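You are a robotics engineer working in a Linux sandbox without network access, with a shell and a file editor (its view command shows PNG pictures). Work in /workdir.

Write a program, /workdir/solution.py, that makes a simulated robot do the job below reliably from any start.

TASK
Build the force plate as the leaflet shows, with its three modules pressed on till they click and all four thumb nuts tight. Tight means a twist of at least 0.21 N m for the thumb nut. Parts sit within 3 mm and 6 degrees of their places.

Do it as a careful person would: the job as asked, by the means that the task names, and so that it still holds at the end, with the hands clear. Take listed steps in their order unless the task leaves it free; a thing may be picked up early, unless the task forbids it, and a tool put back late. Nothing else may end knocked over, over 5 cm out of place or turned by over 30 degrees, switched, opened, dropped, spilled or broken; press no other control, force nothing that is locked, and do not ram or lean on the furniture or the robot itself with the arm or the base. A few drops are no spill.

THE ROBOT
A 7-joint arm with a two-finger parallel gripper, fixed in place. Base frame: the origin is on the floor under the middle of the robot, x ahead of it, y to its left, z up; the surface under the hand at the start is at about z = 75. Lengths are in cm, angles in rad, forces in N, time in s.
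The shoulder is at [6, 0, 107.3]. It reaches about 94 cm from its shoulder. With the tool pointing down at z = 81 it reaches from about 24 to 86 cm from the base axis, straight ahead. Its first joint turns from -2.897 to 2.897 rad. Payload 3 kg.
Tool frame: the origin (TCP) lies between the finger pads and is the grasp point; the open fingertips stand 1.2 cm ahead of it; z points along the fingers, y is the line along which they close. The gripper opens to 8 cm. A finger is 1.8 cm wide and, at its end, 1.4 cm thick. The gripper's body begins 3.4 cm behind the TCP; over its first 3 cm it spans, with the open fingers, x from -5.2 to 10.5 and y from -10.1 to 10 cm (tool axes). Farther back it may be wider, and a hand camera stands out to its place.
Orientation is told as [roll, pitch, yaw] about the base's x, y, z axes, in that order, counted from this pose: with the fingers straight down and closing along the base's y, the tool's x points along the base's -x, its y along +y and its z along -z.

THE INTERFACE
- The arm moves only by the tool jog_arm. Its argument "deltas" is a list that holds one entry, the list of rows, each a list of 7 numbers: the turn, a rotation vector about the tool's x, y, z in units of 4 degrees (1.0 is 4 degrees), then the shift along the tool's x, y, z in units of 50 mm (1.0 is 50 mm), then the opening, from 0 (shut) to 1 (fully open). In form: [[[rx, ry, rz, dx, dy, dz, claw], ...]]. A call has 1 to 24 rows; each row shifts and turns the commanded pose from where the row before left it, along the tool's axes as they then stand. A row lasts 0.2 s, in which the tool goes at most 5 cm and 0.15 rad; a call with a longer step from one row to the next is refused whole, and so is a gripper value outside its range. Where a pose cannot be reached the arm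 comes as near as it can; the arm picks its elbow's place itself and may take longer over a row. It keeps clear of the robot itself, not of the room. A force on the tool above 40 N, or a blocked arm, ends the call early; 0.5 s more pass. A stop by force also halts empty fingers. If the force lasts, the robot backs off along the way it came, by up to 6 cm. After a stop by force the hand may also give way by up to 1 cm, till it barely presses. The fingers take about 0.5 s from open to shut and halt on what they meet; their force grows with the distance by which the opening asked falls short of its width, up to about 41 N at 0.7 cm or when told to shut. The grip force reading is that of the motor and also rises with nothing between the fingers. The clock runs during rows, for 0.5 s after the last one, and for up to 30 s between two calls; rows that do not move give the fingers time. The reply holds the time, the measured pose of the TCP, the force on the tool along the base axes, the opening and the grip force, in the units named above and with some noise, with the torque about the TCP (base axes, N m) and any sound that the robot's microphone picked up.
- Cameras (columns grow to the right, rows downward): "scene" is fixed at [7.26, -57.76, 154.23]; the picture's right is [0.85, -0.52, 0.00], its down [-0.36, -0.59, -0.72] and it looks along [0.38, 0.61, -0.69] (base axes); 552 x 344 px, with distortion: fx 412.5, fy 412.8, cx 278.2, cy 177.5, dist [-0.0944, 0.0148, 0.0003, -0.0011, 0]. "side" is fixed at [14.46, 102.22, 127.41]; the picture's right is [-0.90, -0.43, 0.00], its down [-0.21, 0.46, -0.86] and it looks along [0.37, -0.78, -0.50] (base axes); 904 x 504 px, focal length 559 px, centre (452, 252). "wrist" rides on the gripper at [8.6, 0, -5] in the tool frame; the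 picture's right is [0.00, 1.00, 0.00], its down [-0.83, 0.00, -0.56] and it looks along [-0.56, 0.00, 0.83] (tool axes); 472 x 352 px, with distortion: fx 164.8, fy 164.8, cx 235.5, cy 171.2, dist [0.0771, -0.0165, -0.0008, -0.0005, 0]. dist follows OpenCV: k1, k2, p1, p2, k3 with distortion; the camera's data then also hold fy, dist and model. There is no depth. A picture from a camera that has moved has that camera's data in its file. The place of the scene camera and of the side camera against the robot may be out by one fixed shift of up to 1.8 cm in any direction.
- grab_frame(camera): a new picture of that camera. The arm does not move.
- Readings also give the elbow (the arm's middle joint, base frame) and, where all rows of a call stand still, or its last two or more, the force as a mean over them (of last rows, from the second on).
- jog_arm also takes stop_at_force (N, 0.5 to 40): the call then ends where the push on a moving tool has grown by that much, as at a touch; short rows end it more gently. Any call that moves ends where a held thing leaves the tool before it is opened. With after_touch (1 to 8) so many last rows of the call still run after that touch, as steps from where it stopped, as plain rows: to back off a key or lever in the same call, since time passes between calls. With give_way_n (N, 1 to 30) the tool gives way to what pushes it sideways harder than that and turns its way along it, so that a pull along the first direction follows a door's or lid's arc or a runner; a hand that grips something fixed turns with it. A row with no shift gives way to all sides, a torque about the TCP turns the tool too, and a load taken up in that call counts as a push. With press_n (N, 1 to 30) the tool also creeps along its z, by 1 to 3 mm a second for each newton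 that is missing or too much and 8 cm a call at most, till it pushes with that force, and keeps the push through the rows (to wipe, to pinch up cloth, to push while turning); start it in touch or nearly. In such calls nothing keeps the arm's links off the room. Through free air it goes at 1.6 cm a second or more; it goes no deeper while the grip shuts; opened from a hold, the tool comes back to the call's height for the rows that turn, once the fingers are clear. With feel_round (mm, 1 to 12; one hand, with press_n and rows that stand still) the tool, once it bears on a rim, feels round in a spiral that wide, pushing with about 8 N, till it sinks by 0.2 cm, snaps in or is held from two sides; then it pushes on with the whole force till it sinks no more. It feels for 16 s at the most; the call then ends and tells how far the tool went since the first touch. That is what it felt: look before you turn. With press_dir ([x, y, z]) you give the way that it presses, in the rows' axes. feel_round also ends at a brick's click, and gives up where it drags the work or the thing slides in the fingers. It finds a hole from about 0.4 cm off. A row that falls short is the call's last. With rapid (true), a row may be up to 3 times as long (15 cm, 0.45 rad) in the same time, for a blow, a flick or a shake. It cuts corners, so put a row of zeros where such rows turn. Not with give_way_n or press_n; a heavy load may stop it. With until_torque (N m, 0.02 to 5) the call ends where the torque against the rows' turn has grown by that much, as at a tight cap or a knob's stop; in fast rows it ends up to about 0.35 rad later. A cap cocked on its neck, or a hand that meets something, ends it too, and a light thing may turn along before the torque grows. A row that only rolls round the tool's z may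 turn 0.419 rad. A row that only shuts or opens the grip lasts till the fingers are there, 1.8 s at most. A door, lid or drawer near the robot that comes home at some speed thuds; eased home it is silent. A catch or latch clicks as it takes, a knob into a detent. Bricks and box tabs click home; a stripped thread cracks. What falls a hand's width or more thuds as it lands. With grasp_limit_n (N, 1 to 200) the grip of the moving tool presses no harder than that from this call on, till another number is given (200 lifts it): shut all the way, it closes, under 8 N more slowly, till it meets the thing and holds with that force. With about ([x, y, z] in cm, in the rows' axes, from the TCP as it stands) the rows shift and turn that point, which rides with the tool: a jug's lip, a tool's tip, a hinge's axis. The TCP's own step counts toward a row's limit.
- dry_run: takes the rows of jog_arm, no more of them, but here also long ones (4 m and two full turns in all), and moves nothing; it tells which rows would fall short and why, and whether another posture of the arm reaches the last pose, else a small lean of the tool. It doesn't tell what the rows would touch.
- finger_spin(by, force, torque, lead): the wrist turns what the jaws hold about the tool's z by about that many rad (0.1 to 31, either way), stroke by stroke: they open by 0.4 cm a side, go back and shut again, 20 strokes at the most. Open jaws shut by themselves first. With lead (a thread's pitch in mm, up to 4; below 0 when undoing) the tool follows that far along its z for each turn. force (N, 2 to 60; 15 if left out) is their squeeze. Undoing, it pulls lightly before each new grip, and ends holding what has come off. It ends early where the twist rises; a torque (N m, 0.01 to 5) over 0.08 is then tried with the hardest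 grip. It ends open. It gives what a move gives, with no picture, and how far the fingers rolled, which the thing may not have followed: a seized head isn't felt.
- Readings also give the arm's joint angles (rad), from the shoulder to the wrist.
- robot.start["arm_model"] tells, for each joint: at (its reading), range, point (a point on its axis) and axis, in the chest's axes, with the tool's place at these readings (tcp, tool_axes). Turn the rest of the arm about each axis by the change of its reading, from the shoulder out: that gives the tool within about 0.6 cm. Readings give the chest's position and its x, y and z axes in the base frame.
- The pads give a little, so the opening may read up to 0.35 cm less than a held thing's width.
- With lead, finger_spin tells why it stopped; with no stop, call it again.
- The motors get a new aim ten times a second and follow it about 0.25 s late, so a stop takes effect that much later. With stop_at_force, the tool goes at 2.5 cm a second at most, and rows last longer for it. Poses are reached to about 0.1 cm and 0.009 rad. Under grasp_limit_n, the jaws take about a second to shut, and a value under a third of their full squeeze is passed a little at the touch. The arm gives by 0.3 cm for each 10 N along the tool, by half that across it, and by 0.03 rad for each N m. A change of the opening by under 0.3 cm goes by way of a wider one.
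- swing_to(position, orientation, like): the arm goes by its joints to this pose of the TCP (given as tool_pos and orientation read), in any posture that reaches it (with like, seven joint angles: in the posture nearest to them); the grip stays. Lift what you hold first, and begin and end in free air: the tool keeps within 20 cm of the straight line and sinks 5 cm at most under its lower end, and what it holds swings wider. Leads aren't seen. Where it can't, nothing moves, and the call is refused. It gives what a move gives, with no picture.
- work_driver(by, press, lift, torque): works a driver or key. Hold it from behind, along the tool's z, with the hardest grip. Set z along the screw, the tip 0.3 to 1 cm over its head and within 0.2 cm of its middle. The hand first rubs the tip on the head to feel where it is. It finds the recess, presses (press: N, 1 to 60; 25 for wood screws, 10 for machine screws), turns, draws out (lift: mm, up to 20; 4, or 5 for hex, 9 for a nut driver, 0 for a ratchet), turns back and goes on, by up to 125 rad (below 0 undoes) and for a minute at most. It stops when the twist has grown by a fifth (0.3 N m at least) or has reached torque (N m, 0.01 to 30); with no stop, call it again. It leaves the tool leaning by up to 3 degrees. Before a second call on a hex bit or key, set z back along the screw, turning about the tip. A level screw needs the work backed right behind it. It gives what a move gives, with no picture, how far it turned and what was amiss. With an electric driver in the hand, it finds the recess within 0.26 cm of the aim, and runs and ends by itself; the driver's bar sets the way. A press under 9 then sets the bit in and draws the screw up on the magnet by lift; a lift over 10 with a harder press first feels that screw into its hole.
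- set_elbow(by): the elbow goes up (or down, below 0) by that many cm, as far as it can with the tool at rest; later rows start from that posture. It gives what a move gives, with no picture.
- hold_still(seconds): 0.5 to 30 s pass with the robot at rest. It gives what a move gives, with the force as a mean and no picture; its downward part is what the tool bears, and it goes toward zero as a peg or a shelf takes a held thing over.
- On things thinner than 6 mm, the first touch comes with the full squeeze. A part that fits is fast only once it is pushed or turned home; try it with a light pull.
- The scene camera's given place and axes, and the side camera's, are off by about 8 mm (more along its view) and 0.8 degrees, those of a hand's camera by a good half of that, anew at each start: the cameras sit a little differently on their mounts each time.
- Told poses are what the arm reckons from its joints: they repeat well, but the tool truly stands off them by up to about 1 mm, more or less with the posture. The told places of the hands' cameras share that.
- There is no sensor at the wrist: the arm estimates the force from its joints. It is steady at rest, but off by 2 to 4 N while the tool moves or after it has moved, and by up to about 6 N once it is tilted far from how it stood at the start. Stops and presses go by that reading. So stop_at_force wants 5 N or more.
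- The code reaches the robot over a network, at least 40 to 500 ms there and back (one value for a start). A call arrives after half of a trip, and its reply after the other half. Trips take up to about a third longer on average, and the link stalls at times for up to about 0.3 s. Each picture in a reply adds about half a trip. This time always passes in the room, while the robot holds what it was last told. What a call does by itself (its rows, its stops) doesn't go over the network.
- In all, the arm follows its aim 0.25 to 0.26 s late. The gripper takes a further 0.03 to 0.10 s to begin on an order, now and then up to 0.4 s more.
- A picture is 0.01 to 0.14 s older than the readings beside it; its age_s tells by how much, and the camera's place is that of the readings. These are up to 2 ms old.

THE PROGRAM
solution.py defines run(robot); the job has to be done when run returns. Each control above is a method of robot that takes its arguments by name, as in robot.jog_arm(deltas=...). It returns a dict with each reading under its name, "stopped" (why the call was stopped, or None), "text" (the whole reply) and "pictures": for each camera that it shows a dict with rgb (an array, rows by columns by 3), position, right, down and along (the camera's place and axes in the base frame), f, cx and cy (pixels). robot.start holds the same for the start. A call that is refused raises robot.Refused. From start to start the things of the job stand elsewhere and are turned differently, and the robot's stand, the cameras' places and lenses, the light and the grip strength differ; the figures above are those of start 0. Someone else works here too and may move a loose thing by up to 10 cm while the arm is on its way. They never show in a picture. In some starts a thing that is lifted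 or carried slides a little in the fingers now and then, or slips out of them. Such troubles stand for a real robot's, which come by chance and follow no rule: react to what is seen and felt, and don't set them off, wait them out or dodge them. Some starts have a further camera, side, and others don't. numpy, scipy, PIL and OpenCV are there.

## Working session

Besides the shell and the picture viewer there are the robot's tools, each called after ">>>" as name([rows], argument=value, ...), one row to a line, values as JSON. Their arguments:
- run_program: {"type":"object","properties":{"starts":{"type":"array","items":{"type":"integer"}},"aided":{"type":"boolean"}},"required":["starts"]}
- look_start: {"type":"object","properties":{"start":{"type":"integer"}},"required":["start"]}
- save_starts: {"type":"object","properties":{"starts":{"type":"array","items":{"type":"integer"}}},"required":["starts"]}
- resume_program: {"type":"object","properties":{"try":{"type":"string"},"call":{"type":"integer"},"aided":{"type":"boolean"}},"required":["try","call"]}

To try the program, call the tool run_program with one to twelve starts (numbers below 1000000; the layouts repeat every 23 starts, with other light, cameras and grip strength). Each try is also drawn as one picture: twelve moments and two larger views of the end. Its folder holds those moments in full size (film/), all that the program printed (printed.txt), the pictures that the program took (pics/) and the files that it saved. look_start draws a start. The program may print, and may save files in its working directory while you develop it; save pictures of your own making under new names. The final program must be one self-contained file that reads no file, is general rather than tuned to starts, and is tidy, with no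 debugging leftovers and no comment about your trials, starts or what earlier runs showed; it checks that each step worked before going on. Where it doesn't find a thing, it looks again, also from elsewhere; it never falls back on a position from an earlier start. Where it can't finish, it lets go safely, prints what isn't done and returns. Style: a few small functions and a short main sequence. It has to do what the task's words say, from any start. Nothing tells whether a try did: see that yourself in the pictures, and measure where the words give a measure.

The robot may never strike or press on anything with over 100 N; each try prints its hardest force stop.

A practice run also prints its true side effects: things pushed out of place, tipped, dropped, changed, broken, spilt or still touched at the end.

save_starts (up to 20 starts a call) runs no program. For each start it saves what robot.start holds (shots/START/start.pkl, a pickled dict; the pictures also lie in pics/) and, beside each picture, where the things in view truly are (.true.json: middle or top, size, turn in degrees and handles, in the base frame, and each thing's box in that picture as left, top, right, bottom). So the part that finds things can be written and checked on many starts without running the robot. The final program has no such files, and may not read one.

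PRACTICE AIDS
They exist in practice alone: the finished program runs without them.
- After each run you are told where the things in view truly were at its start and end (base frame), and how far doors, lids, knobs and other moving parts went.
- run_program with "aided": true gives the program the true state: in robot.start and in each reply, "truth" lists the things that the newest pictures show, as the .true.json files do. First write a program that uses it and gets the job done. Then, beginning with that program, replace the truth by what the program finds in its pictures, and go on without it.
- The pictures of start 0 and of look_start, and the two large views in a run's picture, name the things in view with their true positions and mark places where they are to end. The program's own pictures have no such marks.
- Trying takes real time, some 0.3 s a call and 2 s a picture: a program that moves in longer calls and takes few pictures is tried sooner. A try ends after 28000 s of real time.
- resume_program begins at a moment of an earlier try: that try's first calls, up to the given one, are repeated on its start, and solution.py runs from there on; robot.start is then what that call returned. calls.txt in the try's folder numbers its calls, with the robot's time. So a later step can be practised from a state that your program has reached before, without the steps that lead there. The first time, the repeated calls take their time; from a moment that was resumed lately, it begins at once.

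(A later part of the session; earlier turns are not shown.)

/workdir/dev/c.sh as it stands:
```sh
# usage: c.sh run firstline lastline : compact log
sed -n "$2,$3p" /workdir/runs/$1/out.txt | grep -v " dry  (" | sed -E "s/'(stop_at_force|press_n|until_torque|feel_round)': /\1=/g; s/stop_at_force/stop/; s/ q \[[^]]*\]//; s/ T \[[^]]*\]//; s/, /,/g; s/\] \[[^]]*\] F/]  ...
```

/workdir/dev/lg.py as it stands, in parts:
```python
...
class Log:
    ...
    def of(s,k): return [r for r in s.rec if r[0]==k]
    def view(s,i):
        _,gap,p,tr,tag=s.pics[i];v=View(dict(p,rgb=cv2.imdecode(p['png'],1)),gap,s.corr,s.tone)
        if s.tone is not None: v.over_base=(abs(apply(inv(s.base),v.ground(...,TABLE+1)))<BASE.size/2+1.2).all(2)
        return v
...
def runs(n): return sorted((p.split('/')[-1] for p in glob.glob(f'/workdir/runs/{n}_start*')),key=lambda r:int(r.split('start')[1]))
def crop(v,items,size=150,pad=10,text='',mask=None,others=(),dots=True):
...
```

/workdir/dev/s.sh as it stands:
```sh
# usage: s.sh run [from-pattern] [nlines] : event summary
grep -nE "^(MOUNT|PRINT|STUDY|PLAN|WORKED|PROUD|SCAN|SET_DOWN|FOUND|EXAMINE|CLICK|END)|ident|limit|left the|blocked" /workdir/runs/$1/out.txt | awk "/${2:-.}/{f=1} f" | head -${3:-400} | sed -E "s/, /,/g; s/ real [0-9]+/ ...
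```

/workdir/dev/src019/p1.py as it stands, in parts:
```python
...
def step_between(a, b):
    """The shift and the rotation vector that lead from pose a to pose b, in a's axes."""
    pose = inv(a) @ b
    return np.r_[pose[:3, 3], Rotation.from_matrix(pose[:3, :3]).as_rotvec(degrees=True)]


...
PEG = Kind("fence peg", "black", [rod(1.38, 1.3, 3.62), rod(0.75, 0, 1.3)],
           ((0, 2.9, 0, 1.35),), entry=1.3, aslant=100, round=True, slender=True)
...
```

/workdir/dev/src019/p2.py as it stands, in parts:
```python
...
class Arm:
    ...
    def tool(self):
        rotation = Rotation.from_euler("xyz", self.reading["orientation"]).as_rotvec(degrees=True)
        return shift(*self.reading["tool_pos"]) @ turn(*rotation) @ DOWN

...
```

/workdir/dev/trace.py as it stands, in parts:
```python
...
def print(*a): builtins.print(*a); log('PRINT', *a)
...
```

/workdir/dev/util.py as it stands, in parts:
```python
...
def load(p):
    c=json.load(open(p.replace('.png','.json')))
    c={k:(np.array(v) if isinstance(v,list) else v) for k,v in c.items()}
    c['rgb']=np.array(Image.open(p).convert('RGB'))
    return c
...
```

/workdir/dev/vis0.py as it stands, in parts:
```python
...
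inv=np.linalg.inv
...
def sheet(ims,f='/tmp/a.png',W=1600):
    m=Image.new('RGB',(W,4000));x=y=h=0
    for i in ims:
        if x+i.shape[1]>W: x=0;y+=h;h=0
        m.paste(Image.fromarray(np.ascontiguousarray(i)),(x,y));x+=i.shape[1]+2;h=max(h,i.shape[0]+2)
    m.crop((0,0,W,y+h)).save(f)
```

```bash
cd /workdir && OMP_NUM_THREADS=1 python - <<'E'
import re,glob,numpy as np,pickle
for f in sorted(glob.glob('runs/019_*/out.txt')):
    R=[]
    for l in open(f):
        m=re.match(r' #(\d+) (\d+) .*? [\d.]+ \[(.*?)\] \[(.*?)\] F.* q \[(.*?)\]',l)
        if m:R.append((int(m[1]),eval(m[3]),eval(m[4]),eval(m[5])))
    q=np.array([r[3] for r in R]);print(f[5:-8],q.min(0),q.max(0),q[::len(q)//12+1,0])
    if 'start50' in f:
        for a,b in zip(R,R[1:]):
            if abs(a[3][0]-b[3][0])>.35 and b[0]<660: print('    ',a,'->',b)
S=pickle.load(open('shots/0/start.pkl','rb'));print(S['arm_model'])
E
grep " dry [^ ]" runs/019_start9/out.txt | head -3; cat dev/ik.py | head -50
```

```text
019_start10 [-1.7  1.1 -1.2  0.  -3.5] [0.7 2.9 1.8 1.6 1.4] [-0.  -0.  -0.7 -0.1 -0.7 -0.8 -0.5 -0.4 -0.6 -0.1 -0.3  0.1]
019_start11 [-1.2  1.  -1.1  0.1 -3.5] [0.8 3.  1.2 1.6 1.5] [-0.   0.2  0.5  0.7  0.3 -0.1 -0.2 -0.3 -0.3 -0.4 -1.1 -0.6]
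019_start14 [-0.9  1.  -1.1  0.1 -3.4] [0.5 2.8 0.9 1.4 1.3] [ 0.2 -0.1  0.   0.2  0.2  0.  -0.8 -0.6  0.2 -0.2 -0.2 -0. ]
019_start19 [-0.7  1.6 -0.2  0.9 -1.3] [-0.3  2.6  0.2  1.   0.1] [-0.3 -0.4 -0.5 -0.7 -0.3 -0.3 -0.3 -0.3]
019_start20 [-1.1  0.8 -1.1  0.1 -3.5] [0.6 2.8 1.  1.7 1.3] [-0.   0.1  0.4  0.5  0.4  0.1 -0.1 -1.  -0.9 -0.3 -0.4 -0.3]
019_start21 [-1.1  1.  -1.3  0.1 -3. ] [0.7 2.8 0.7 1.6 1.4] [-0.1  0.3 -0.   0.6 -0.4  0.3  0.  -0.2 -0.2  0.3  0.2  0.1]
019_start22 [-0.6  0.9 -1.2 -0.1 -3. ] [1.  2.8 0.6 1.5 1.6] [ 0.2  0.1  0.4  0.   0.7 -0.1  0.4  0.  -0.6 -0.2  0.2  0.5]
019_start48 [-1.2  0.7 -1.2 -0.  -3.5] [0.9 2.8 1.3 1.6 1.5] [-0.  -0.   0.8  0.2  0.2  0.1  0.4 -0.3 -1.2 -1.1 -0.7 -0.2]
019_start49 [-0.9  0.7 -0.9 -0.  -3.4] [0.5 2.8 1.  1.7 1.3] [-0.1 -0.1  0.1 -0.8 -0.1 -0.1 -0.6 -0.3 -0.4 -0.3 -0.4 -0.1]
019_start50 [-2.3  0.9 -2.  -0.2 -3.4] [0.5 2.8 1.5 2.2 2.1] [-0.  -0.1  0.2 -0.1 -0.3 -0.7 -1.6 -1.6 -1.8 -0.7  0.1 -0.3]
     (11, (2.81, 41.91, 101.99), (-0.002, -0.002, 1.647), (0.4, 2.6, 0.2, 0.9, -0.1)) -> (14, (-12.62, 37.6, 102.01), (-0.007, 0.0, 2.035), (-0.4, 2.6, -0.2, 0.9, 0.1))
     (14, (-12.62, 37.6, 102.01), (-0.007, 0.0, 2.035), (-0.4, 2.6, -0.2, 0.9, 0.1)) -> (17, (47.66, 4.57, 101.88), (0.002, 0.002, 0.108), (-1.0, 2.5, -0.6, 1.0, 0.5))
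     (32, (30.24, 54.32, 89.95), (0.0, 0.256, -2.143), (-0.1, 2.2, -0.0, 0.3, -3.0)) -> (35, (38.14, 19.98, 91.33), (-0.003, 0.527, 2.086), (-0.7, 2.7, -0.8, 0.9, -0.7))
     (35, (38.14, 19.98, 91.33), (-0.003, 0.527, 2.086), (-0.7, 2.7, -0.8, 0.9, -0.7)) -> (38, (21.74, 33.89, 91.28), (-0.002, 0.528, 2.796), (-0.3, 2.7, -0.8, 0.8, -0.8))
     (68, (-12.71, 72.68, 91.35), (0.004, 0.525, -2.093), (0.0, 1.6, -0.7, 0.6, -1.8)) -> (71, (48.63, 29.35, 88.85), (-0.005, 0.519, 2.854), (-0.7, 2.5, -0.9, 0.3, -1.3))
     (72, (49.26, 26.59, 88.0), (-0.004, 0.52, 2.793), (-0.7, 2.5, -1.0, 0.3, -1.3)) -> (75, (52.78, 25.13, 81.22), (0.004, -0.176, 2.827), (-0.3, 2.2, 0.4, 0.7, -2.7))
     (82, (52.79, 25.13, 89.04), (0.002, -0.171, 2.826), (-0.3, 2.2, 0.3, 0.8, -2.6)) -> (84, (49.12, 26.45, 88.29), (-0.004, 0.523, 2.791), (-0.8, 2.5, -1.0, 0.3, -1.3))
     (94, (55.24, 19.54, 84.84), (0.002, 0.265, 2.095), (-0.5, 2.3, -0.2, 0.5, -1.5)) -> (97, (57.45, 25.55, 84.88), (0.0, 0.266, -2.793), (-0.1, 2.3, 0.0, 0.2, -3.0))
     (97, (57.45, 25.55, 84.88), (0.0, 0.266, -2.793), (-0.1, 2.3, 0.0, 0.2, -3.0)) -> (100, (53.3, 24.06, 89.02), (-0.002, -0.03, 0.588), (-0.6, 2.3, 0.3, 0.6, -0.3))
     (105, (52.82, 23.89, 81.37), (0.0, 0.002, 0.211), (-0.5, 2.3, 0.5, 0.5, -0.1)) -> (107, (35.11, 53.08, 81.02), (-0.005, -0.002, 2.356), (-0.1, 2.0, 0.1, 0.6, -1.3))
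     (141, (24.55, 57.55, 82.6), (0.0, 0.014, 2.363), (-0.1, 2.0, 0.1, 0.6, -1.1)) -> (144, (54.66, 11.94, 88.3), (-0.003, 0.524, 1.396), (-0.7, 2.2, -0.3, 0.9, -0.8))
     (186, (39.56, 42.6, 82.73), (0.004, -0.002, 2.094), (-0.2, 2.2, 0.2, 0.5, -1.3)) -> (189, (58.86, 18.78, 88.24), (-0.002, 0.518, 1.396), (-0.6, 1.9, -0.2, 1.1, -0.9))
     (244, (-0.88, 75.36, 84.98), (-0.002, 0.26, -3.14), (0.1, 1.2, -0.4, 1.1, -1.2)) -> (247, (-6.78, 80.18, 84.87), (0.002, 0.256, -1.394), (0.5, 1.1, -0.6, 0.8, -2.9))
     (247, (-6.78, 80.18, 84.87), (0.002, 0.256, -1.394), (0.5, 1.1, -0.6, 0.8, -2.9)) -> (250, (-9.85, 70.09, 81.6), (0.0, -0.004, 2.492), (0.1, 1.5, -0.1, 0.8, -0.6))
     (278, (46.43, 33.93, 81.43), (0.002, -0.002, 1.574), (-0.2, 2.3, 0.2, 0.5, -1.0)) -> (280, (24.66, 57.56, 84.14), (0.0, 0.0, -2.101), (0.3, 2.0, -0.2, 0.6, -2.8))
     (285, (24.62, 57.51, 81.22), (0.011, -0.003, -2.084), (0.3, 2.0, -0.3, 0.6, -2.7)) -> (286, (24.58, 57.46, 81.16), (0.005, 0.002, 0.99), (-0.3, 2.0, 0.3, 0.6, 0.1))
     (288, (24.62, 57.56, 86.19), (0.007, 0.0, 0.99), (-0.3, 2.0, 0.3, 0.7, 0.1)) -> (291, (24.66, 57.66, 89.05), (-0.007, 0.004, -2.384), (0.1, 2.0, -0.1, 0.7, -2.6))
     (295, (24.62, 57.54, 80.9), (0.001, 0.003, -1.887), (0.2, 2.0, -0.2, 0.6, -3.0)) -> (296, (24.58, 57.52, 80.79), (-0.002, -0.002, -0.319), (-0.7, 2.0, 0.7, 0.7, 1.1))
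     (297, (24.58, 57.53, 80.8), (0.0, -0.002, -0.323), (-0.7, 2.0, 0.7, 0.7, 1.1)) -> (298, (24.63, 57.56, 80.74), (0.002, -0.003, -1.876), (0.2, 2.0, -0.2, 0.6, -3.0))
     (300, (24.62, 57.56, 80.84), (0.0, 0.002, -1.881), (0.2, 2.0, -0.2, 0.6, -3.0)) -> (301, (24.57, 57.52, 80.74), (0.0, 0.002, -0.309), (-0.7, 2.0, 0.7, 0.7, 1.1))
     (302, (24.56, 57.54, 80.65), (0.0, 0.002, -0.312), (-0.7, 2.0, 0.7, 0.7, 1.1)) -> (303, (24.64, 57.51, 80.68), (-0.001, 0.002, -1.88), (0.2, 2.0, -0.2, 0.6, -3.0))
     (305, (24.61, 57.48, 80.85), (0.002, 0.002, -1.883), (0.2, 2.0, -0.2, 0.6, -3.0)) -> (306, (24.63, 57.5, 80.74), (0.002, -0.002, -0.313), (-0.7, 2.0, 0.7, 0.7, 1.1))
     (307, (24.51, 57.49, 80.63), (0.002, -0.002, -0.309), (-0.7, 2.0, 0.7, 0.7, 1.1)) -> (308, (24.61, 57.53, 80.73), (0.002, -0.004, -1.876), (0.2, 2.0, -0.2, 0.6, -3.0))
     (310, (24.59, 57.45, 80.88), (0.002, -0.003, -1.881), (0.2, 2.0, -0.2, 0.6, -3.0)) -> (311, (24.68, 57.49, 80.77), (0.002, -0.002, -0.32), (-0.7, 2.0, 0.7, 0.7, 1.1))
     (312, (24.52, 57.48, 80.64), (0.002, -0.002, -0.309), (-0.7, 2.0, 0.7, 0.7, 1.1)) -> (313, (24.54, 57.45, 80.72), (0.0, 0.005, -1.876), (0.2, 2.0, -0.2, 0.6, -3.0))
     (315, (24.58, 57.42, 80.78), (0.002, -0.003, -1.883), (0.1, 2.0, -0.2, 0.6, -3.0)) -> (316, (24.71, 57.46, 80.7), (0.002, -0.001, -0.314), (-0.7, 2.0, 0.7, 0.7, 1.1))
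     (317, (24.48, 57.47, 80.7), (0.002, -0.002, -0.312), (-0.7, 2.0, 0.7, 0.7, 1.1)) -> (318, (24.45, 57.51, 80.72), (-0.002, -0.002, -1.875), (0.2, 2.0, -0.2, 0.6, -3.0))
     (320, (24.59, 57.47, 80.86), (-0.002, -0.001, -1.883), (0.2, 2.0, -0.2, 0.6, -3.0)) -> (321, (24.63, 57.5, 80.76), (0.0, -0.002, -0.316), (-0.7, 2.0, 0.7, 0.7, 1.1))
     (322, (24.55, 57.49, 80.68), (0.0, -0.002, -0.314), (-0.7, 2.0, 0.7, 0.7, 1.1)) -> (323, (24.6, 57.46, 80.68), (0.0, -0.005, -1.878), (0.2, 2.0, -0.2, 0.6, -3.0))
     (325, (24.6, 57.45, 80.78), (-0.002, 0.004, -1.882), (0.2, 2.0, -0.2, 0.6, -3.0)) -> (326, (24.65, 57.48, 80.71), (0.001, -0.002, -0.321), (-0.7, 2.0, 0.7, 0.7, 1.1))
     (327, (24.52, 57.52, 80.63), (0.0, -0.002, -0.314), (-0.7, 2.0, 0.7, 0.7, 1.1)) -> (328, (24.44, 57.47, 80.69), (0.001, -0.004, -1.878), (0.2, 2.0, -0.2, 0.6, -3.0))
     (330, (24.58, 57.44, 80.84), (-0.004, 0.005, -1.889), (0.2, 2.0, -0.2, 0.6, -3.0)) -> (331, (24.62, 57.49, 80.79), (-0.002, -0.005, 2.425), (-0.2, 2.0, 0.2, 0.6, -1.3))
     (351, (37.99, 28.87, 81.45), (0.0, -0.001, 1.529), (-0.5, 2.6, 0.4, 0.3, -1.1)) -> (353, (30.49, 63.39, 84.18), (0.002, -0.002, -2.095), (-0.0, 1.7, 0.0, 0.8, -3.0))
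     (358, (30.5, 63.38, 81.27), (0.002, 0.0, -2.085), (-0.0, 1.7, 0.0, 0.7, -3.0)) -> (359, (30.51, 63.4, 81.22), (0.0, -0.004, 0.988), (-0.6, 1.6, 0.6, 0.8, -0.1))
     (361, (30.42, 63.36, 86.24), (0.0, -0.002, 0.988), (-0.6, 1.7, 0.5, 0.9, -0.1)) -> (364, (30.41, 63.37, 89.02), (0.002, 0.0, -2.316), (-0.1, 1.7, 0.1, 0.9, -2.8))
     (368, (30.48, 63.35, 80.88), (0.007, 0.0, -1.937), (-0.1, 1.7, 0.0, 0.7, -3.2)) -> (369, (30.62, 63.4, 80.74), (0.003, 0.0, -0.374), (-0.8, 1.6, 0.9, 0.9, 1.1))
     (370, (30.62, 63.4, 80.74), (0.003, 0.0, -0.377), (-0.8, 1.6, 0.9, 0.9, 1.1)) -> (371, (30.46, 63.4, 80.75), (0.0, 0.0, -1.932), (-0.1, 1.7, 0.1, 0.7, -3.2))
     (373, (30.48, 63.35, 80.86), (0.0, 0.0, -1.939), (-0.1, 1.7, 0.1, 0.7, -3.2)) -> (374, (30.6, 63.42, 80.78), (0.002, 0.0, -0.375), (-0.8, 1.6, 0.9, 0.9, 1.1))
     (375, (30.6, 63.42, 80.79), (0.002, 0.0, -0.377), (-0.8, 1.6, 0.9, 0.9, 1.1)) -> (376, (30.34, 63.41, 80.65), (-0.004, -0.007, -1.93), (-0.1, 1.7, 0.1, 0.7, -3.2))
     (378, (30.53, 63.4, 80.82), (-0.005, 0.003, -1.937), (-0.1, 1.7, 0.1, 0.7, -3.2)) -> (379, (30.6, 63.43, 80.73), (0.002, -0.004, -0.37), (-0.8, 1.6, 0.9, 0.9, 1.1))
     (380, (30.59, 63.43, 80.73), (0.002, -0.004, -0.37), (-0.8, 1.6, 0.9, 0.9, 1.1)) -> (381, (30.38, 63.45, 80.7), (0.0, -0.001, -1.932), (-0.1, 1.7, 0.1, 0.7, -3.2))
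     (383, (30.48, 63.36, 80.8), (0.0, -0.002, -1.939), (-0.1, 1.7, 0.1, 0.7, -3.2)) -> (384, (30.59, 63.42, 80.71), (0.003, 0.0, -0.366), (-0.8, 1.6, 0.9, 0.9, 1.1))
     (385, (30.59, 63.42, 80.71), (0.003, 0.0, -0.366), (-0.8, 1.6, 0.9, 0.9, 1.1)) -> (386, (30.26, 63.43, 80.74), (-0.002, 0.005, -1.934), (-0.0, 1.7, 0.0, 0.7, -3.2))
     (388, (30.45, 63.35, 80.81), (0.002, -0.004, -1.939), (-0.0, 1.7, 0.0, 0.7, -3.2)) -> (389, (30.59, 63.41, 80.73), (0.0, 0.002, -0.372), (-0.8, 1.6, 0.9, 1.0, 1.1))
     (390, (30.58, 63.41, 80.73), (0.0, 0.002, -0.368), (-0.8, 1.6, 0.9, 1.0, 1.1)) -> (391, (30.28, 63.5, 80.65), (-0.003, -0.003, -1.931), (-0.1, 1.7, 0.1, 0.7, -3.2))
     (393, (30.49, 63.41, 80.81), (0.005, 0.0, -1.941), (-0.1, 1.7, 0.1, 0.7, -3.2)) -> (394, (30.55, 63.45, 80.75), (0.007, -0.004, -0.365), (-0.9, 1.6, 0.9, 0.9, 1.1))
     (395, (30.55, 63.45, 80.75), (0.007, -0.004, -0.365), (-0.9, 1.6, 0.9, 0.9, 1.1)) -> (396, (30.31, 63.44, 80.64), (-0.004, -0.003, -1.934), (-0.1, 1.7, 0.1, 0.7, -3.2))
     (398, (30.46, 63.37, 80.77), (-0.002, -0.003, -1.941), (-0.1, 1.7, 0.1, 0.7, -3.2)) -> (399, (30.57, 63.44, 80.7), (0.0, 0.0, -0.375), (-0.8, 1.6, 0.9, 0.9, 1.1))
     (400, (30.56, 63.45, 80.7), (0.002, 0.0, -0.38), (-0.8, 1.6, 0.9, 0.9, 1.1)) -> (401, (30.27, 63.39, 80.65), (-0.002, -0.006, -1.923), (-0.1, 1.7, 0.1, 0.7, -3.2))
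     (403, (30.43, 63.37, 80.81), (0.007, -0.002, -1.936), (-0.1, 1.7, 0.1, 0.7, -3.2)) -> (404, (30.46, 63.51, 80.79), (0.0, -0.005, 2.049), (-0.5, 1.6, 0.5, 0.8, -1.1))
     (432, (39.27, 42.6, 81.23), (0.002, 0.002, -2.608), (-0.2, 2.2, 0.2, 0.5, -2.9)) -> (433, (39.69, 42.82, 81.18), (0.0, 0.004, 0.464), (-0.8, 2.2, 0.8, 0.6, -0.1))
     (435, (39.67, 42.89, 86.27), (0.005, 0.009, 0.463), (-0.9, 2.2, 0.6, 0.7, 0.0)) -> (438, (39.51, 42.84, 89.1), (-0.002, -0.002, -2.874), (-0.5, 2.2, 0.2, 0.7, -2.7))
     (442, (39.52, 42.77, 80.97), (-0.002, -0.002, -2.236), (-0.3, 2.2, 0.3, 0.5, -3.3)) -> (443, (39.45, 42.73, 80.84), (0.002, 0.005, -0.665), (-1.0, 2.2, 1.1, 0.8, 0.9))
     (444, (39.44, 42.73, 80.84), (0.002, 0.005, -0.665), (-1.0, 2.2, 1.1, 0.8, 0.9)) -> (445, (39.4, 42.88, 80.73), (0.0, 0.0, -2.229), (-0.3, 2.2, 0.3, 0.5, -3.3))
     (447, (39.48, 42.7, 80.83), (0.0, -0.002, -2.234), (-0.3, 2.2, 0.3, 0.5, -3.3)) -> (448, (39.48, 42.7, 80.74), (0.0, -0.002, -0.667), (-1.0, 2.2, 1.1, 0.8, 0.9))
     (449, (39.48, 42.7, 80.74), (0.0, 0.0, -0.665), (-1.0, 2.2, 1.1, 0.8, 0.9)) -> (450, (39.42, 42.82, 80.66), (-0.003, -0.002, -2.226), (-0.3, 2.2, 0.3, 0.5, -3.4))
     (452, (39.52, 42.75, 80.82), (-0.003, -0.002, -2.235), (-0.3, 2.2, 0.3, 0.5, -3.4)) -> (453, (39.42, 42.75, 80.74), (0.0, 0.0, -0.67), (-1.0, 2.1, 1.1, 0.8, 0.9))
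     (454, (39.42, 42.75, 80.75), (0.0, -0.002, -0.67), (-1.0, 2.2, 1.1, 0.8, 0.9)) -> (455, (39.43, 42.81, 80.67), (0.002, 0.004, -2.229), (-0.3, 2.2, 0.3, 0.5, -3.3))
     (457, (39.51, 42.78, 80.78), (0.0, 0.003, -2.239), (-0.3, 2.2, 0.3, 0.5, -3.3)) -> (458, (39.39, 42.75, 80.7), (0.0, 0.003, -0.674), (-1.0, 2.1, 1.1, 0.8, 0.9))
     (459, (39.49, 42.87, 80.64), (0.0, 0.003, -0.665), (-1.0, 2.1, 1.1, 0.8, 0.9)) -> (460, (39.49, 42.82, 80.62), (0.0, 0.0, -2.232), (-0.3, 2.2, 0.3, 0.5, -3.4))
     (462, (39.52, 42.78, 80.88), (0.0, 0.0, -2.232), (-0.3, 2.2, 0.3, 0.5, -3.3)) -> (463, (39.4, 42.77, 80.8), (0.0, 0.002, -0.67), (-1.0, 2.2, 1.1, 0.8, 0.9))
     (464, (39.4, 42.77, 80.8), (0.0, 0.002, -0.672), (-1.0, 2.2, 1.1, 0.8, 0.9)) -> (465, (39.49, 42.74, 80.68), (-0.002, 0.003, -2.225), (-0.3, 2.2, 0.3, 0.5, -3.4))
     (467, (39.49, 42.74, 80.77), (-0.002, 0.003, -2.236), (-0.3, 2.2, 0.3, 0.5, -3.4)) -> (468, (39.41, 42.74, 80.69), (0.0, 0.004, -0.668), (-1.0, 2.1, 1.1, 0.8, 0.9))
     (469, (39.41, 42.75, 80.69), (0.0, 0.003, -0.67), (-1.0, 2.1, 1.1, 0.8, 0.9)) -> (470, (39.53, 42.78, 80.67), (0.0, 0.0, -2.224), (-0.3, 2.2, 0.3, 0.5, -3.4))
     (472, (39.51, 42.78, 80.79), (-0.002, 0.0, -2.234), (-0.3, 2.2, 0.3, 0.5, -3.4)) -> (473, (39.42, 42.74, 80.71), (0.0, 0.002, -0.665), (-1.0, 2.1, 1.1, 0.8, 0.9))
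     (474, (39.42, 42.74, 80.71), (0.0, 0.002, -0.667), (-1.0, 2.1, 1.1, 0.8, 0.9)) -> (475, (39.44, 42.78, 80.67), (0.002, 0.002, -2.225), (-0.3, 2.2, 0.3, 0.5, -3.4))
     (477, (39.51, 42.75, 80.86), (0.002, 0.002, -2.232), (-0.3, 2.2, 0.3, 0.5, -3.4)) -> (478, (39.45, 42.73, 80.84), (0.0, 0.0, 2.171), (-0.7, 2.2, 0.7, 0.6, -1.7))
     (506, (45.43, 48.66, 81.43), (-0.068, -0.007, -2.606), (-0.2, 1.9, 0.4, 0.6, -3.0)) -> (507, (45.33, 48.71, 81.39), (-0.066, -0.007, 0.463), (-0.9, 1.8, 0.8, 0.8, -0.0))
     (509, (45.2, 48.74, 86.44), (-0.066, -0.009, 0.463), (-0.9, 1.9, 0.7, 0.9, 0.0)) -> (512, (45.27, 48.83, 89.06), (0.016, 0.012, -2.88), (-0.5, 1.9, 0.3, 0.8, -2.7))
     (516, (45.41, 48.73, 80.97), (0.0, -0.003, -2.252), (-0.3, 1.9, 0.3, 0.6, -3.3)) -> (517, (45.36, 48.69, 80.87), (-0.002, 0.002, -0.681), (-1.0, 1.8, 1.1, 1.0, 1.0))
     (518, (45.35, 48.69, 80.87), (0.0, 0.002, -0.681), (-1.0, 1.8, 1.1, 1.0, 1.0)) -> (519, (45.35, 48.73, 80.74), (0.002, -0.002, -2.239), (-0.3, 1.9, 0.3, 0.6, -3.3))
     (521, (45.4, 48.7, 80.87), (0.0, -0.002, -2.25), (-0.3, 1.9, 0.3, 0.6, -3.3)) -> (522, (45.33, 48.71, 80.76), (0.0, 0.0, -0.682), (-1.0, 1.8, 1.1, 1.0, 1.0))
     (523, (45.33, 48.71, 80.76), (0.0, 0.0, -0.682), (-1.0, 1.8, 1.1, 1.0, 1.0)) -> (524, (45.34, 48.83, 80.74), (0.005, 0.0, -2.242), (-0.3, 1.9, 0.3, 0.6, -3.3))
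     (526, (45.48, 48.78, 80.78), (0.003, 0.0, -2.253), (-0.3, 1.9, 0.3, 0.6, -3.3)) -> (527, (45.29, 48.75, 80.71), (0.002, 0.002, -0.681), (-1.0, 1.8, 1.1, 1.0, 1.0))
     (528, (45.28, 48.76, 80.71), (0.0, 0.0, -0.682), (-1.0, 1.8, 1.1, 1.0, 1.0)) -> (529, (45.5, 48.73, 80.69), (0.004, -0.002, -2.236), (-0.3, 1.9, 0.3, 0.6, -3.4))
     (531, (45.44, 48.76, 80.77), (0.002, -0.002, -2.246), (-0.3, 1.9, 0.3, 0.6, -3.3)) -> (532, (45.32, 48.72, 80.66), (0.002, 0.0, -0.684), (-1.0, 1.8, 1.1, 1.0, 1.0))
     (533, (45.41, 48.75, 80.66), (0.002, 0.0, -0.684), (-1.0, 1.8, 1.1, 1.0, 1.0)) -> (534, (45.42, 48.68, 80.6), (-0.002, 0.002, -2.237), (-0.3, 1.9, 0.3, 0.6, -3.4))
     (536, (45.4, 48.67, 80.87), (-0.003, 0.002, -2.248), (-0.3, 1.9, 0.3, 0.6, -3.4)) -> (537, (45.34, 48.71, 80.78), (-0.002, 0.0, -0.686), (-1.0, 1.8, 1.1, 1.0, 1.0))
     (538, (45.34, 48.72, 80.78), (-0.002, 0.0, -0.689), (-1.0, 1.8, 1.1, 1.0, 1.0)) -> (539, (45.34, 48.79, 80.67), (0.002, 0.0, -2.241), (-0.3, 1.9, 0.3, 0.6, -3.4))
     (541, (45.42, 48.73, 80.8), (0.0, 0.0, -2.25), (-0.3, 1.9, 0.3, 0.6, -3.3)) -> (542, (45.34, 48.72, 80.74), (-0.002, 0.002, -0.684), (-1.0, 1.8, 1.1, 1.0, 1.0))
     (543, (45.33, 48.73, 80.75), (-0.002, 0.002, -0.686), (-1.0, 1.8, 1.1, 1.0, 1.0)) -> (544, (45.38, 48.78, 80.62), (-0.003, 0.002, -2.239), (-0.3, 1.9, 0.3, 0.6, -3.4))
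     (546, (45.43, 48.75, 80.83), (0.0, 0.0, -2.248), (-0.3, 1.9, 0.3, 0.6, -3.4)) -> (547, (45.31, 48.73, 80.72), (0.0, 0.0, -0.688), (-1.0, 1.8, 1.1, 1.0, 1.0))
     (548, (45.3, 48.75, 80.72), (0.0, 0.0, -0.69), (-1.0, 1.8, 1.1, 1.0, 1.0)) -> (549, (45.34, 48.72, 80.71), (0.005, 0.0, -2.234), (-0.3, 1.9, 0.3, 0.6, -3.4))
     (551, (45.44, 48.75, 80.84), (0.004, 0.0, -2.245), (-0.3, 1.9, 0.3, 0.6, -3.4)) -> (552, (45.39, 48.62, 80.81), (0.0, -0.004, 1.864), (-0.7, 1.9, 0.7, 0.8, -1.4))
     (608, (56.07, 32.47, 84.82), (-0.002, 0.267, 2.095), (-0.9, 2.0, 0.5, 0.7, -1.7)) -> (611, (57.39, 40.01, 84.86), (-0.002, 0.26, -2.442), (-0.2, 2.0, 0.4, 0.3, -3.4))
     (621, (53.55, 36.41, 88.98), (0.002, -0.522, 1.546), (-0.3, 2.2, 1.1, 0.6, -1.8)) -> (623, (52.91, 40.28, 88.31), (-0.003, 0.524, 1.744), (-0.7, 1.7, 0.0, 1.2, -1.0))
     (626, (38.76, 22.65, 88.29), (-0.003, 0.522, 1.744), (-1.0, 2.5, -0.4, 0.9, -0.7)) -> (629, (35.71, 21.97, 84.9), (-0.001, 0.263, -0.701), (-1.4, 2.7, 0.6, 0.5, 0.8))
     (635, (41.97, 14.55, 84.87), (-0.002, 0.263, 2.098), (-1.4, 2.8, -0.4, 0.4, -1.3)) -> (638, (44.17, 20.62, 84.8), (0.002, 0.26, -2.793), (-1.9, 2.6, -1.5, 0.5, -1.9))
     (644, (39.47, 18.81, 78.25), (-0.002, -0.003, 1.197), (-2.3, 2.6, -1.1, 0.4, 0.1)) -> (645, (39.45, 18.73, 83.23), (-0.002, -0.003, 1.196), (-1.9, 2.7, -0.8, 0.4, -0.1))
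019_start69 [-1.8  1.1 -1.1  0.  -3.5] [0.5 2.9 1.8 1.7 1.4] [-0.   0.  -0.1  0.1 -0.1 -0.5 -0.6  0.  -0.5 -0.3 -0.  -0.8]
019_start9 [-2.4  0.9 -1.7  0.  -3.2] [0.6 2.9 1.2 1.8 2.1] [-0.1 -0.1 -0.5  0.1 -2.  -2.  -2.4 -2.4 -2.2 -1.8 -2.  -0.9]
{'at': [0.56008, -0.29461, 0.02548, 2.49565, 0.00942, 0.94108, 0.5791], 'range': [[-2.86234, 2.86234], [-1.72788, 1.72788], [-2.86234, 2.86234], [0.10472, 3.03687], [-2.86234, 2.86234], [-0.57596, 3.12414], [-3.64774, 2.07694]], 'point': [[6.0, 0.0, 0.0], [6.0, 0.0, 0.0], [-1.78, -4.88, 30.24], [4.8, -0.5, 32.63], [34.79, 19.2, 16.67], [34.79, 19.2, 16.67], [42.15, 24.01, 5.96]], 'axis': [[0.0, 0.0, 1.0], [-0.5312, 0.8472, 0.0], [-0.2461, -0.1543, 0.9569], [-0.5518, 0.834, -0.0074], [0.6762, 0.4421, -0.5893], [-0.5472, 0.837, 0.0001], [-0.0005, -0.0001, -1.0]], 'slides': [False, False, False, False, False, False, False], 'tcp': [42.15, 24.01, -4.04], 'tool_axes': [[-1.0, 0.0, 0.0005], [0.0, 1.0, -0.0001], [-0.0005, -0.0001, -1.0]]}
 #771 dry row 7, 8, 9, 10, 11, 12, 13, 14, 15, 16, 17 (row 7: joint 1 at its end (1 is at the shoulder); short by 1.4 cm and 0.052 rad; another posture of the a (1.2s)
 #772 dry row 8, 9, 10, 11, 12, 13, 14, 15, 16, 17, 18, 19 (row 8: joint 1 at its end (1 is at the shoulder); short by 1.4 cm and 0.052 rad; another posture of  (0.6s)
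 #773 dry row 13, 14, 15, 16, 17, 18, 19, 20, 21, 22, 23 (row 13: joint 1 at its end (1 is at the shoulder); short by 1.8 cm and 0.07 rad; another posture of th (0.5s)
from lg import *
M=pickle.load(open('../shots/0/start.pkl','rb'))['arm_model'];q0=np.array(M['at']);RG=np.array(M['range'])
def fk(q):
    T=shift(0,0,107.3)
    for p,ax,a in zip(M['point'],M['axis'],q-q0): T=T@shift(*p)@turn(*np.degrees(a)*np.array(ax))@shift(*-np.array(p))
    E=shift(*M['tcp']);E[:3,:3]=np.array(M['tool_axes']).T;return T@E
def ik(G,q=q0):
    r=least_squares(lambda q:np.r_[step_between(G,fk(q))*[1,1,1,.3,.3,.3],q[2]*3],q);return r.x,r.cost
def stretch(tool):
    line = apply(tool, (0, 0, -20.7)) - SHOULDER;along = line @ tool[:3, 2]
    return np.hypot(along, np.sqrt(line @ line - along ** 2) - 8.8)
if __name__=='__main__':
  for z in(77,95):
    for lx,ly in((0,0),(0,-15),(0,-30),(0,-50),(30,0),(50,0),(0,30),(0,50)):
        q=q0.copy();q[0]=0;o=''
        for r in (80,70,60,50,44,38,32,26):
            G=from_polar(0,r,z,45,lx,ly);q1,c=ik(G,q)
            if c<.1:q=q1
            o+='| %d s%2d %4.1f %4.1f %4.1f %4.1f%s'%(r,stretch(G),*q1[3:],'!'*int(c>.1)) if r not in(70,60,44) else ''
        print(z,'%3d %3d'%(lx,ly),o)
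```

```bash
cd /workdir
for s in 10 20 9; do grep -hE "^(WORKED fence|PRINT fence|MOUNT 1[2-5])" runs/019_start$s/out.txt | sed -E 's/fence peg//; s/ t .*//; s/, /,/g; s/\[([^,]*,[^,]*),.*/\1/; s/WORKED +//; s/PRINT.*/SETBACK/' | tr '\n' '|'; echo; done; n=$(grep -n "fence peg: it would not" runs/019_start20/out.txt | head -1| cut -d: -f1); bash dev/c.sh 019_start20 $((n-50)) $((n-15)); cat runs/019_*/out.txt | grep -E "^WORKED" | sed -E 's/ \[.*//' | awk '{k=$2" "$3; n[k]++; if($NF>0.2||$NF<-0.25) a[k]=a[k]" "$NF} END{for(k in n) print k, n[k], a[k]}'
```

```text
MOUNT 12 |2.40 -0.7,0.4|0.20 0.08,-0.02|MOUNT 13 |0.08 0.01,0.02|MOUNT 14 |0.08 0.03,-0.05|MOUNT 15 |0.80 0.68,0.04|0.76 0.67,0.05|0.76 0.68,-0.04|SETBACK|0.56 -1.12,0.51|0.96 -0.21,0.12|1.44 -0.68,-0.03|SETBACK|0.35 0.17,0.13|0.26 -0.0,0.22|0.44 0.39,-0.03|SETBACK|0.91 0.51,-0.01|0.54 0.54,0.02|0.32 0.36,-0.01|SETBACK|0.41 0.11,0.07|0.31 0.19,0.22|0.05 0.04,0.02|
MOUNT 12 |-0.06 -0.22,0.12|MOUNT 13 |-0.15 -0.56,0.01|MOUNT 14 |1.51 -0.2,0.06|1.51 -0.09,0.27|0.73 0.02,0.07|SETBACK|0.33 0.57,0.01|0.92 -0.06,-0.17|-0.37 -0.44,0.01|MOUNT 15 |0.10 -0.06,0.02|
MOUNT 12 |0.13 0.03,-0.02|MOUNT 13 |0.09 0.06,0.0|MOUNT 14 |0.71 0.55,0.01|0.67 0.63,0.02|1.96 0.06,0.1|SETBACK|0.04 -0.13,0.04|MOUNT 15 |0.22 0.51,0.08|
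PUT_IN 14 fence peg t 1116.2 real 1971 call 627
 #629 19 [40.86,42.56,84.43] F [-1.0,-0.6,0.2] g 1.28 36.7 
P107 
HELD fence peg sup 0.74 0.84 move [-0.14,0.01,-0.0] [-0.12,-1.06,-0.0]
HOST deck plate [0.96,0.96] [-0.02,-0.05,0.05,-0.12,-0.03,0.14]
 #631 2 [40.81,42.45,82.77] F [0.1,-0.3,0.3] g 1.28 37.1 
P108 
HELD fence peg sup 0.62 0.73 move [1.42,-0.09,-0.56] [2.21,11.98,0.14]
HOST deck plate [0.88,0.88] [0.0,0.0,0.05,-0.16,0.02,-0.04]
 #633 2 [40.38,43.32,82.05] F [-0.2,-1.3,-1.1] g 1.28 37.5 
 #634 6 {stop=7} [40.37,43.33,81.88] F [-0.6,-1.4,-0.8] g 1.28 37.2 @ 3: FORCE 
 short 1.51
 #635 4 {press_n=9} [40.4,43.36,81.87] F [-0.3,-1.9,6.5] g 1.28 36.9 
 #636 1 [40.39,43.36,81.88] F [-0.6,-1.2,1.8] g 1.28 36.9 
 #637 4 {press_n=10,feel_round=4} [40.46,43.25,81.88] F [1.4,2.6,6.2] g 1.28 37.0 {'went': [0.06,-0.09,0.0]} 
 #638 1 [40.45,43.2,81.89] F [0.6,0.6,2.9] g 1.28 37.2 
WORKED fence peg 1.51 [-0.2,0.06,-1.51,0.04,-0.22,-0.3]
 #639 1 [40.43,43.14,83.09] F [2.0,-0.1,-0.3] g 1.28 36.6 
P109 
HELD fence peg sup 0.52 0.79 move [-0.98,0.06,0.08] [-0.36,-18.52,0.02]
HOST deck plate [0.78,0.76] [0.04,0.01,0.03,-0.09,-0.1,0.04]
 #641 3 [40.58,43.05,82.12] F [-0.7,-0.5,0.5] g 1.28 36.8 
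P110 
HELD fence peg sup 0.56 0.7 move [0.69,-0.1,0.0] [2.88,14.64,0.23]
HOST deck plate [0.9,0.9] [-0.01,0.02,0.09,-0.12,0.15,-0.0]
 #643 2 [40.59,43.18,82.02] F [0.6,-1.0,-0.2] g 1.28 36.8 
 #644 6 {stop=7} [40.6,43.16,81.89] F [0.4,-3.4,1.5] g 1.28 37.5 @ 3: FORCE 
 short 1.51
 #645 4 {press_n=9} [40.63,43.19,81.88] F [-1.4,-4.3,9.0] g 1.28 37.0 
 #646 1 [40.62,43.19,81.88] F [0.1,-3.2,2.7] g 1.28 36.9 
 #647 4 {press_n=10,feel_round=4} [40.65,43.09,81.89] F [3.8,0.5,5.8] g 1.28 36.8 {'went': [0.04,-0.11,0.0]} 
 #648 1 [40.49,43.03,81.91] F [1.4,-0.7,1.0] g 1.28 37.6 
WORKED fence peg 1.51 [-0.09,0.27,-1.51,0.28,0.1,0.62]
 #649 1 [40.45,43.02,83.12] F [-0.5,0.3,-1.0] g 1.28 36.8 
P111 
deck plate 11 
vibration sensor 30  -0.32 0.56 0.58 3.72 2.61 1.77 10.50 10.72 10.85 -0.77 0.57
backing board 11 
pine test 11 
fence peg 75  2.40 0.80 0.76 0.76 0.56 0.96 1.44 0.35 0.26 0.44 0.91 0.54 0.32 0.41 0.31 1.51 1.51 0.73 0.33 0.92 -0.37 0.91 1.33 1.29 1.91 0.45 0.25 0.37 1.66 1.11 0.36 0.71 0.67 1.96 0.22
battery module 11 
thumb nut 44 
load ring 44 
radio module 11 
amplifier module 11 
```

```bash
cd /workdir && bash dev/s.sh 019_start21 "MOUNT 12" 250 | awk '/MOUNT 16/{exit} {print}' | grep -A4 -E "EXAMINE fence peg \[ ?4[678]" | cut -d: -f2- | head -30
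```

```text
EXAMINE fence peg [48.8 41.1 75.7]
 ident [(0.63,[61.0,45.3,77.5]),(0.53,[47.2,40.5,77.5]),(0.49,[43.1,42.9,76.9])]
 ident [(0.54,[47.2,40.5,77.5]),(0.26,[29.0,49.0,78.7]),(0.2,[43.2,43.2,76.9])]
 ident [(0.54,[47.2,40.6,77.5]),(0.14,[28.5,38.6,75.7])]
FOUND fence peg None
--
EXAMINE fence peg [47.2 40.5 77.5]
 ident [(0.6,[47.3,40.5,77.5]),(0.39,[46.3,45.5,77.4])]
 ident [(0.59,[47.3,40.2,76.2]),(0.31,[39.6,59.8,78.7]),(0.22,[46.5,45.6,78.7])]
STUDY fence peg 5 score 0.06 [46.47,45.63,76.28] [0.0,0.0,-116.6] low 0.08
FOUND fence peg None
--
EXAMINE fence peg [48.4 50.1 76.9]
 ident [(0.53,[47.3,40.5,77.5]),(0.25,[39.1,60.0,76.9]),(0.2,[33.8,49.1,77.4])]
 ident [(0.29,[41.2,57.5,76.9])]
 ident [(0.27,[40.9,58.7,76.9])]
STUDY fence peg 5 score 0.14 [42.06,56.8,78.9] [-128.0,90.0,0.0] low 2.02
--
EXAMINE fence peg [48. 42.2 75.7]
 ident [(0.53,[47.3,40.5,77.5]),(0.41,[46.7,45.8,77.4])]
 ident [(0.62,[47.2,40.2,76.2]),(0.3,[40.5,59.1,76.9]),(0.26,[46.2,45.6,78.7])]
STUDY fence peg 5 score 0.06 [46.39,45.73,76.13] [0.0,0.0,-2.3] low -0.07
FOUND fence peg None
--
EXAMINE fence peg [48. 47.2 76.2]
 ident [(0.54,[47.2,40.2,76.2]),(0.26,[46.8,46.2,78.7]),(0.24,[39.9,59.4,78.7])]
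STUDY fence peg 5 score 0.05 [48.59,45.36,76.87] [-162.6,90.0,0.0] low -0.01
FOUND fence peg None
EXAMINE fence peg [25.9 65.7 79.7]
```

```bash
cd /workdir/dev && cat > t26.py <<'E'
from lg import *
ims=[];stat={}
for run in runs('019'):
    L=Log(run);last=None;k=0
    for r in L.of('held'):
        first=last is None or last[2]!=r[2] or r[1]-last[1]>1;last=r
        if first: nominal=r[3];j=0
        j+=1
        d=(r[4]-nominal)[:3,3]
        if j<=2: stat.setdefault(r[2],[]).append(np.r_[d,step_between(inv(r[4]),inv(nominal))[4]])
        if r[2]=='fence peg' and j<=2 and abs(d[0])>.4 and k<2:
            v=L.view(r[1]);k+=1
            ims+=[crop(v,[(PEG,v.tool@nominal)],size=260,pad=16,text='%s/%d'%(run[9:],r[1])),crop(v,[(PEG,v.tool@r[4])],size=260,pad=16,text=str(d.round(2)))]
for k,a in stat.items(): a=np.array(a);print(k,len(a),'x',np.percentile(a[:,0],[0,10,50,90,100]).round(2),'z',np.percentile(a[:,2],[0,10,50,90,100]).round(2),'pitch',np.percentile(a[:,3],[0,10,50,90,100]).round(1))
sheet(ims[:18])
E
rm -f /tmp/a.png; OMP_NUM_THREADS=1 python t26.py
```

```text
amplifier module 22 x [-0.3  -0.24 -0.14 -0.09 -0.07] z [-0.15 -0.02  0.01  0.08  0.57] pitch [-0.5 -0.1  0.5  1.   2.2]
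load ring 88 x [-0.13 -0.09 -0.03  0.06  0.1 ] z [-0.02 -0.01  0.    0.01  0.39] pitch [-2.1 -1.1 -0.5 -0.2  0.2]
deck plate 22 x [-0.03 -0.    0.05  0.1   0.17] z [-0.03 -0.01  0.03  0.06  0.06] pitch [-0.6 -0.4 -0.   0.1  0.3]
thumb nut 88 x [-0.24 -0.14 -0.01  0.14  0.22] z [-0.11 -0.    0.    0.    0.01] pitch [-1.4 -0.8 -0.1  0.8  1.3]
vibration sensor 46 x [-1.56 -1.34 -0.19 -0.03  0.18] z [-0.05 -0.01  0.13  0.62  1.82] pitch [-5.2 -1.   2.3  3.5 16.1]
fence peg 100 x [-2.29 -0.17 -0.03  0.74  1.44] z [-1.34 -0.5  -0.04 -0.    1.37] pitch [-12.3  -5.1  -0.2   6.1  46.4]
backing board 22 x [-0.17 -0.08 -0.02  0.07  0.09] z [-0.08 -0.01  0.01  0.14  0.2 ] pitch [-0.5 -0.4 -0.1  0.1  0.1]
pine test piece 22 x [-0.12 -0.12 -0.01  0.01  0.05] z [-0.18 -0.08 -0.04  0.03  0.03] pitch [-1.  -0.9 -0.4  0.3  0.3]
battery module 26 x [-0.11 -0.06  0.08  0.22  0.24] z [-0.17 -0.16 -0.07 -0.    0.04] pitch [0.3 0.5 6.6 8.4 8.6]
radio module 22 x [-0.4  -0.4  -0.14  0.    0.08] z [-0.47 -0.26 -0.08  0.01  0.11] pitch [-7.4  0.2  1.1  4.5  8.6]
```

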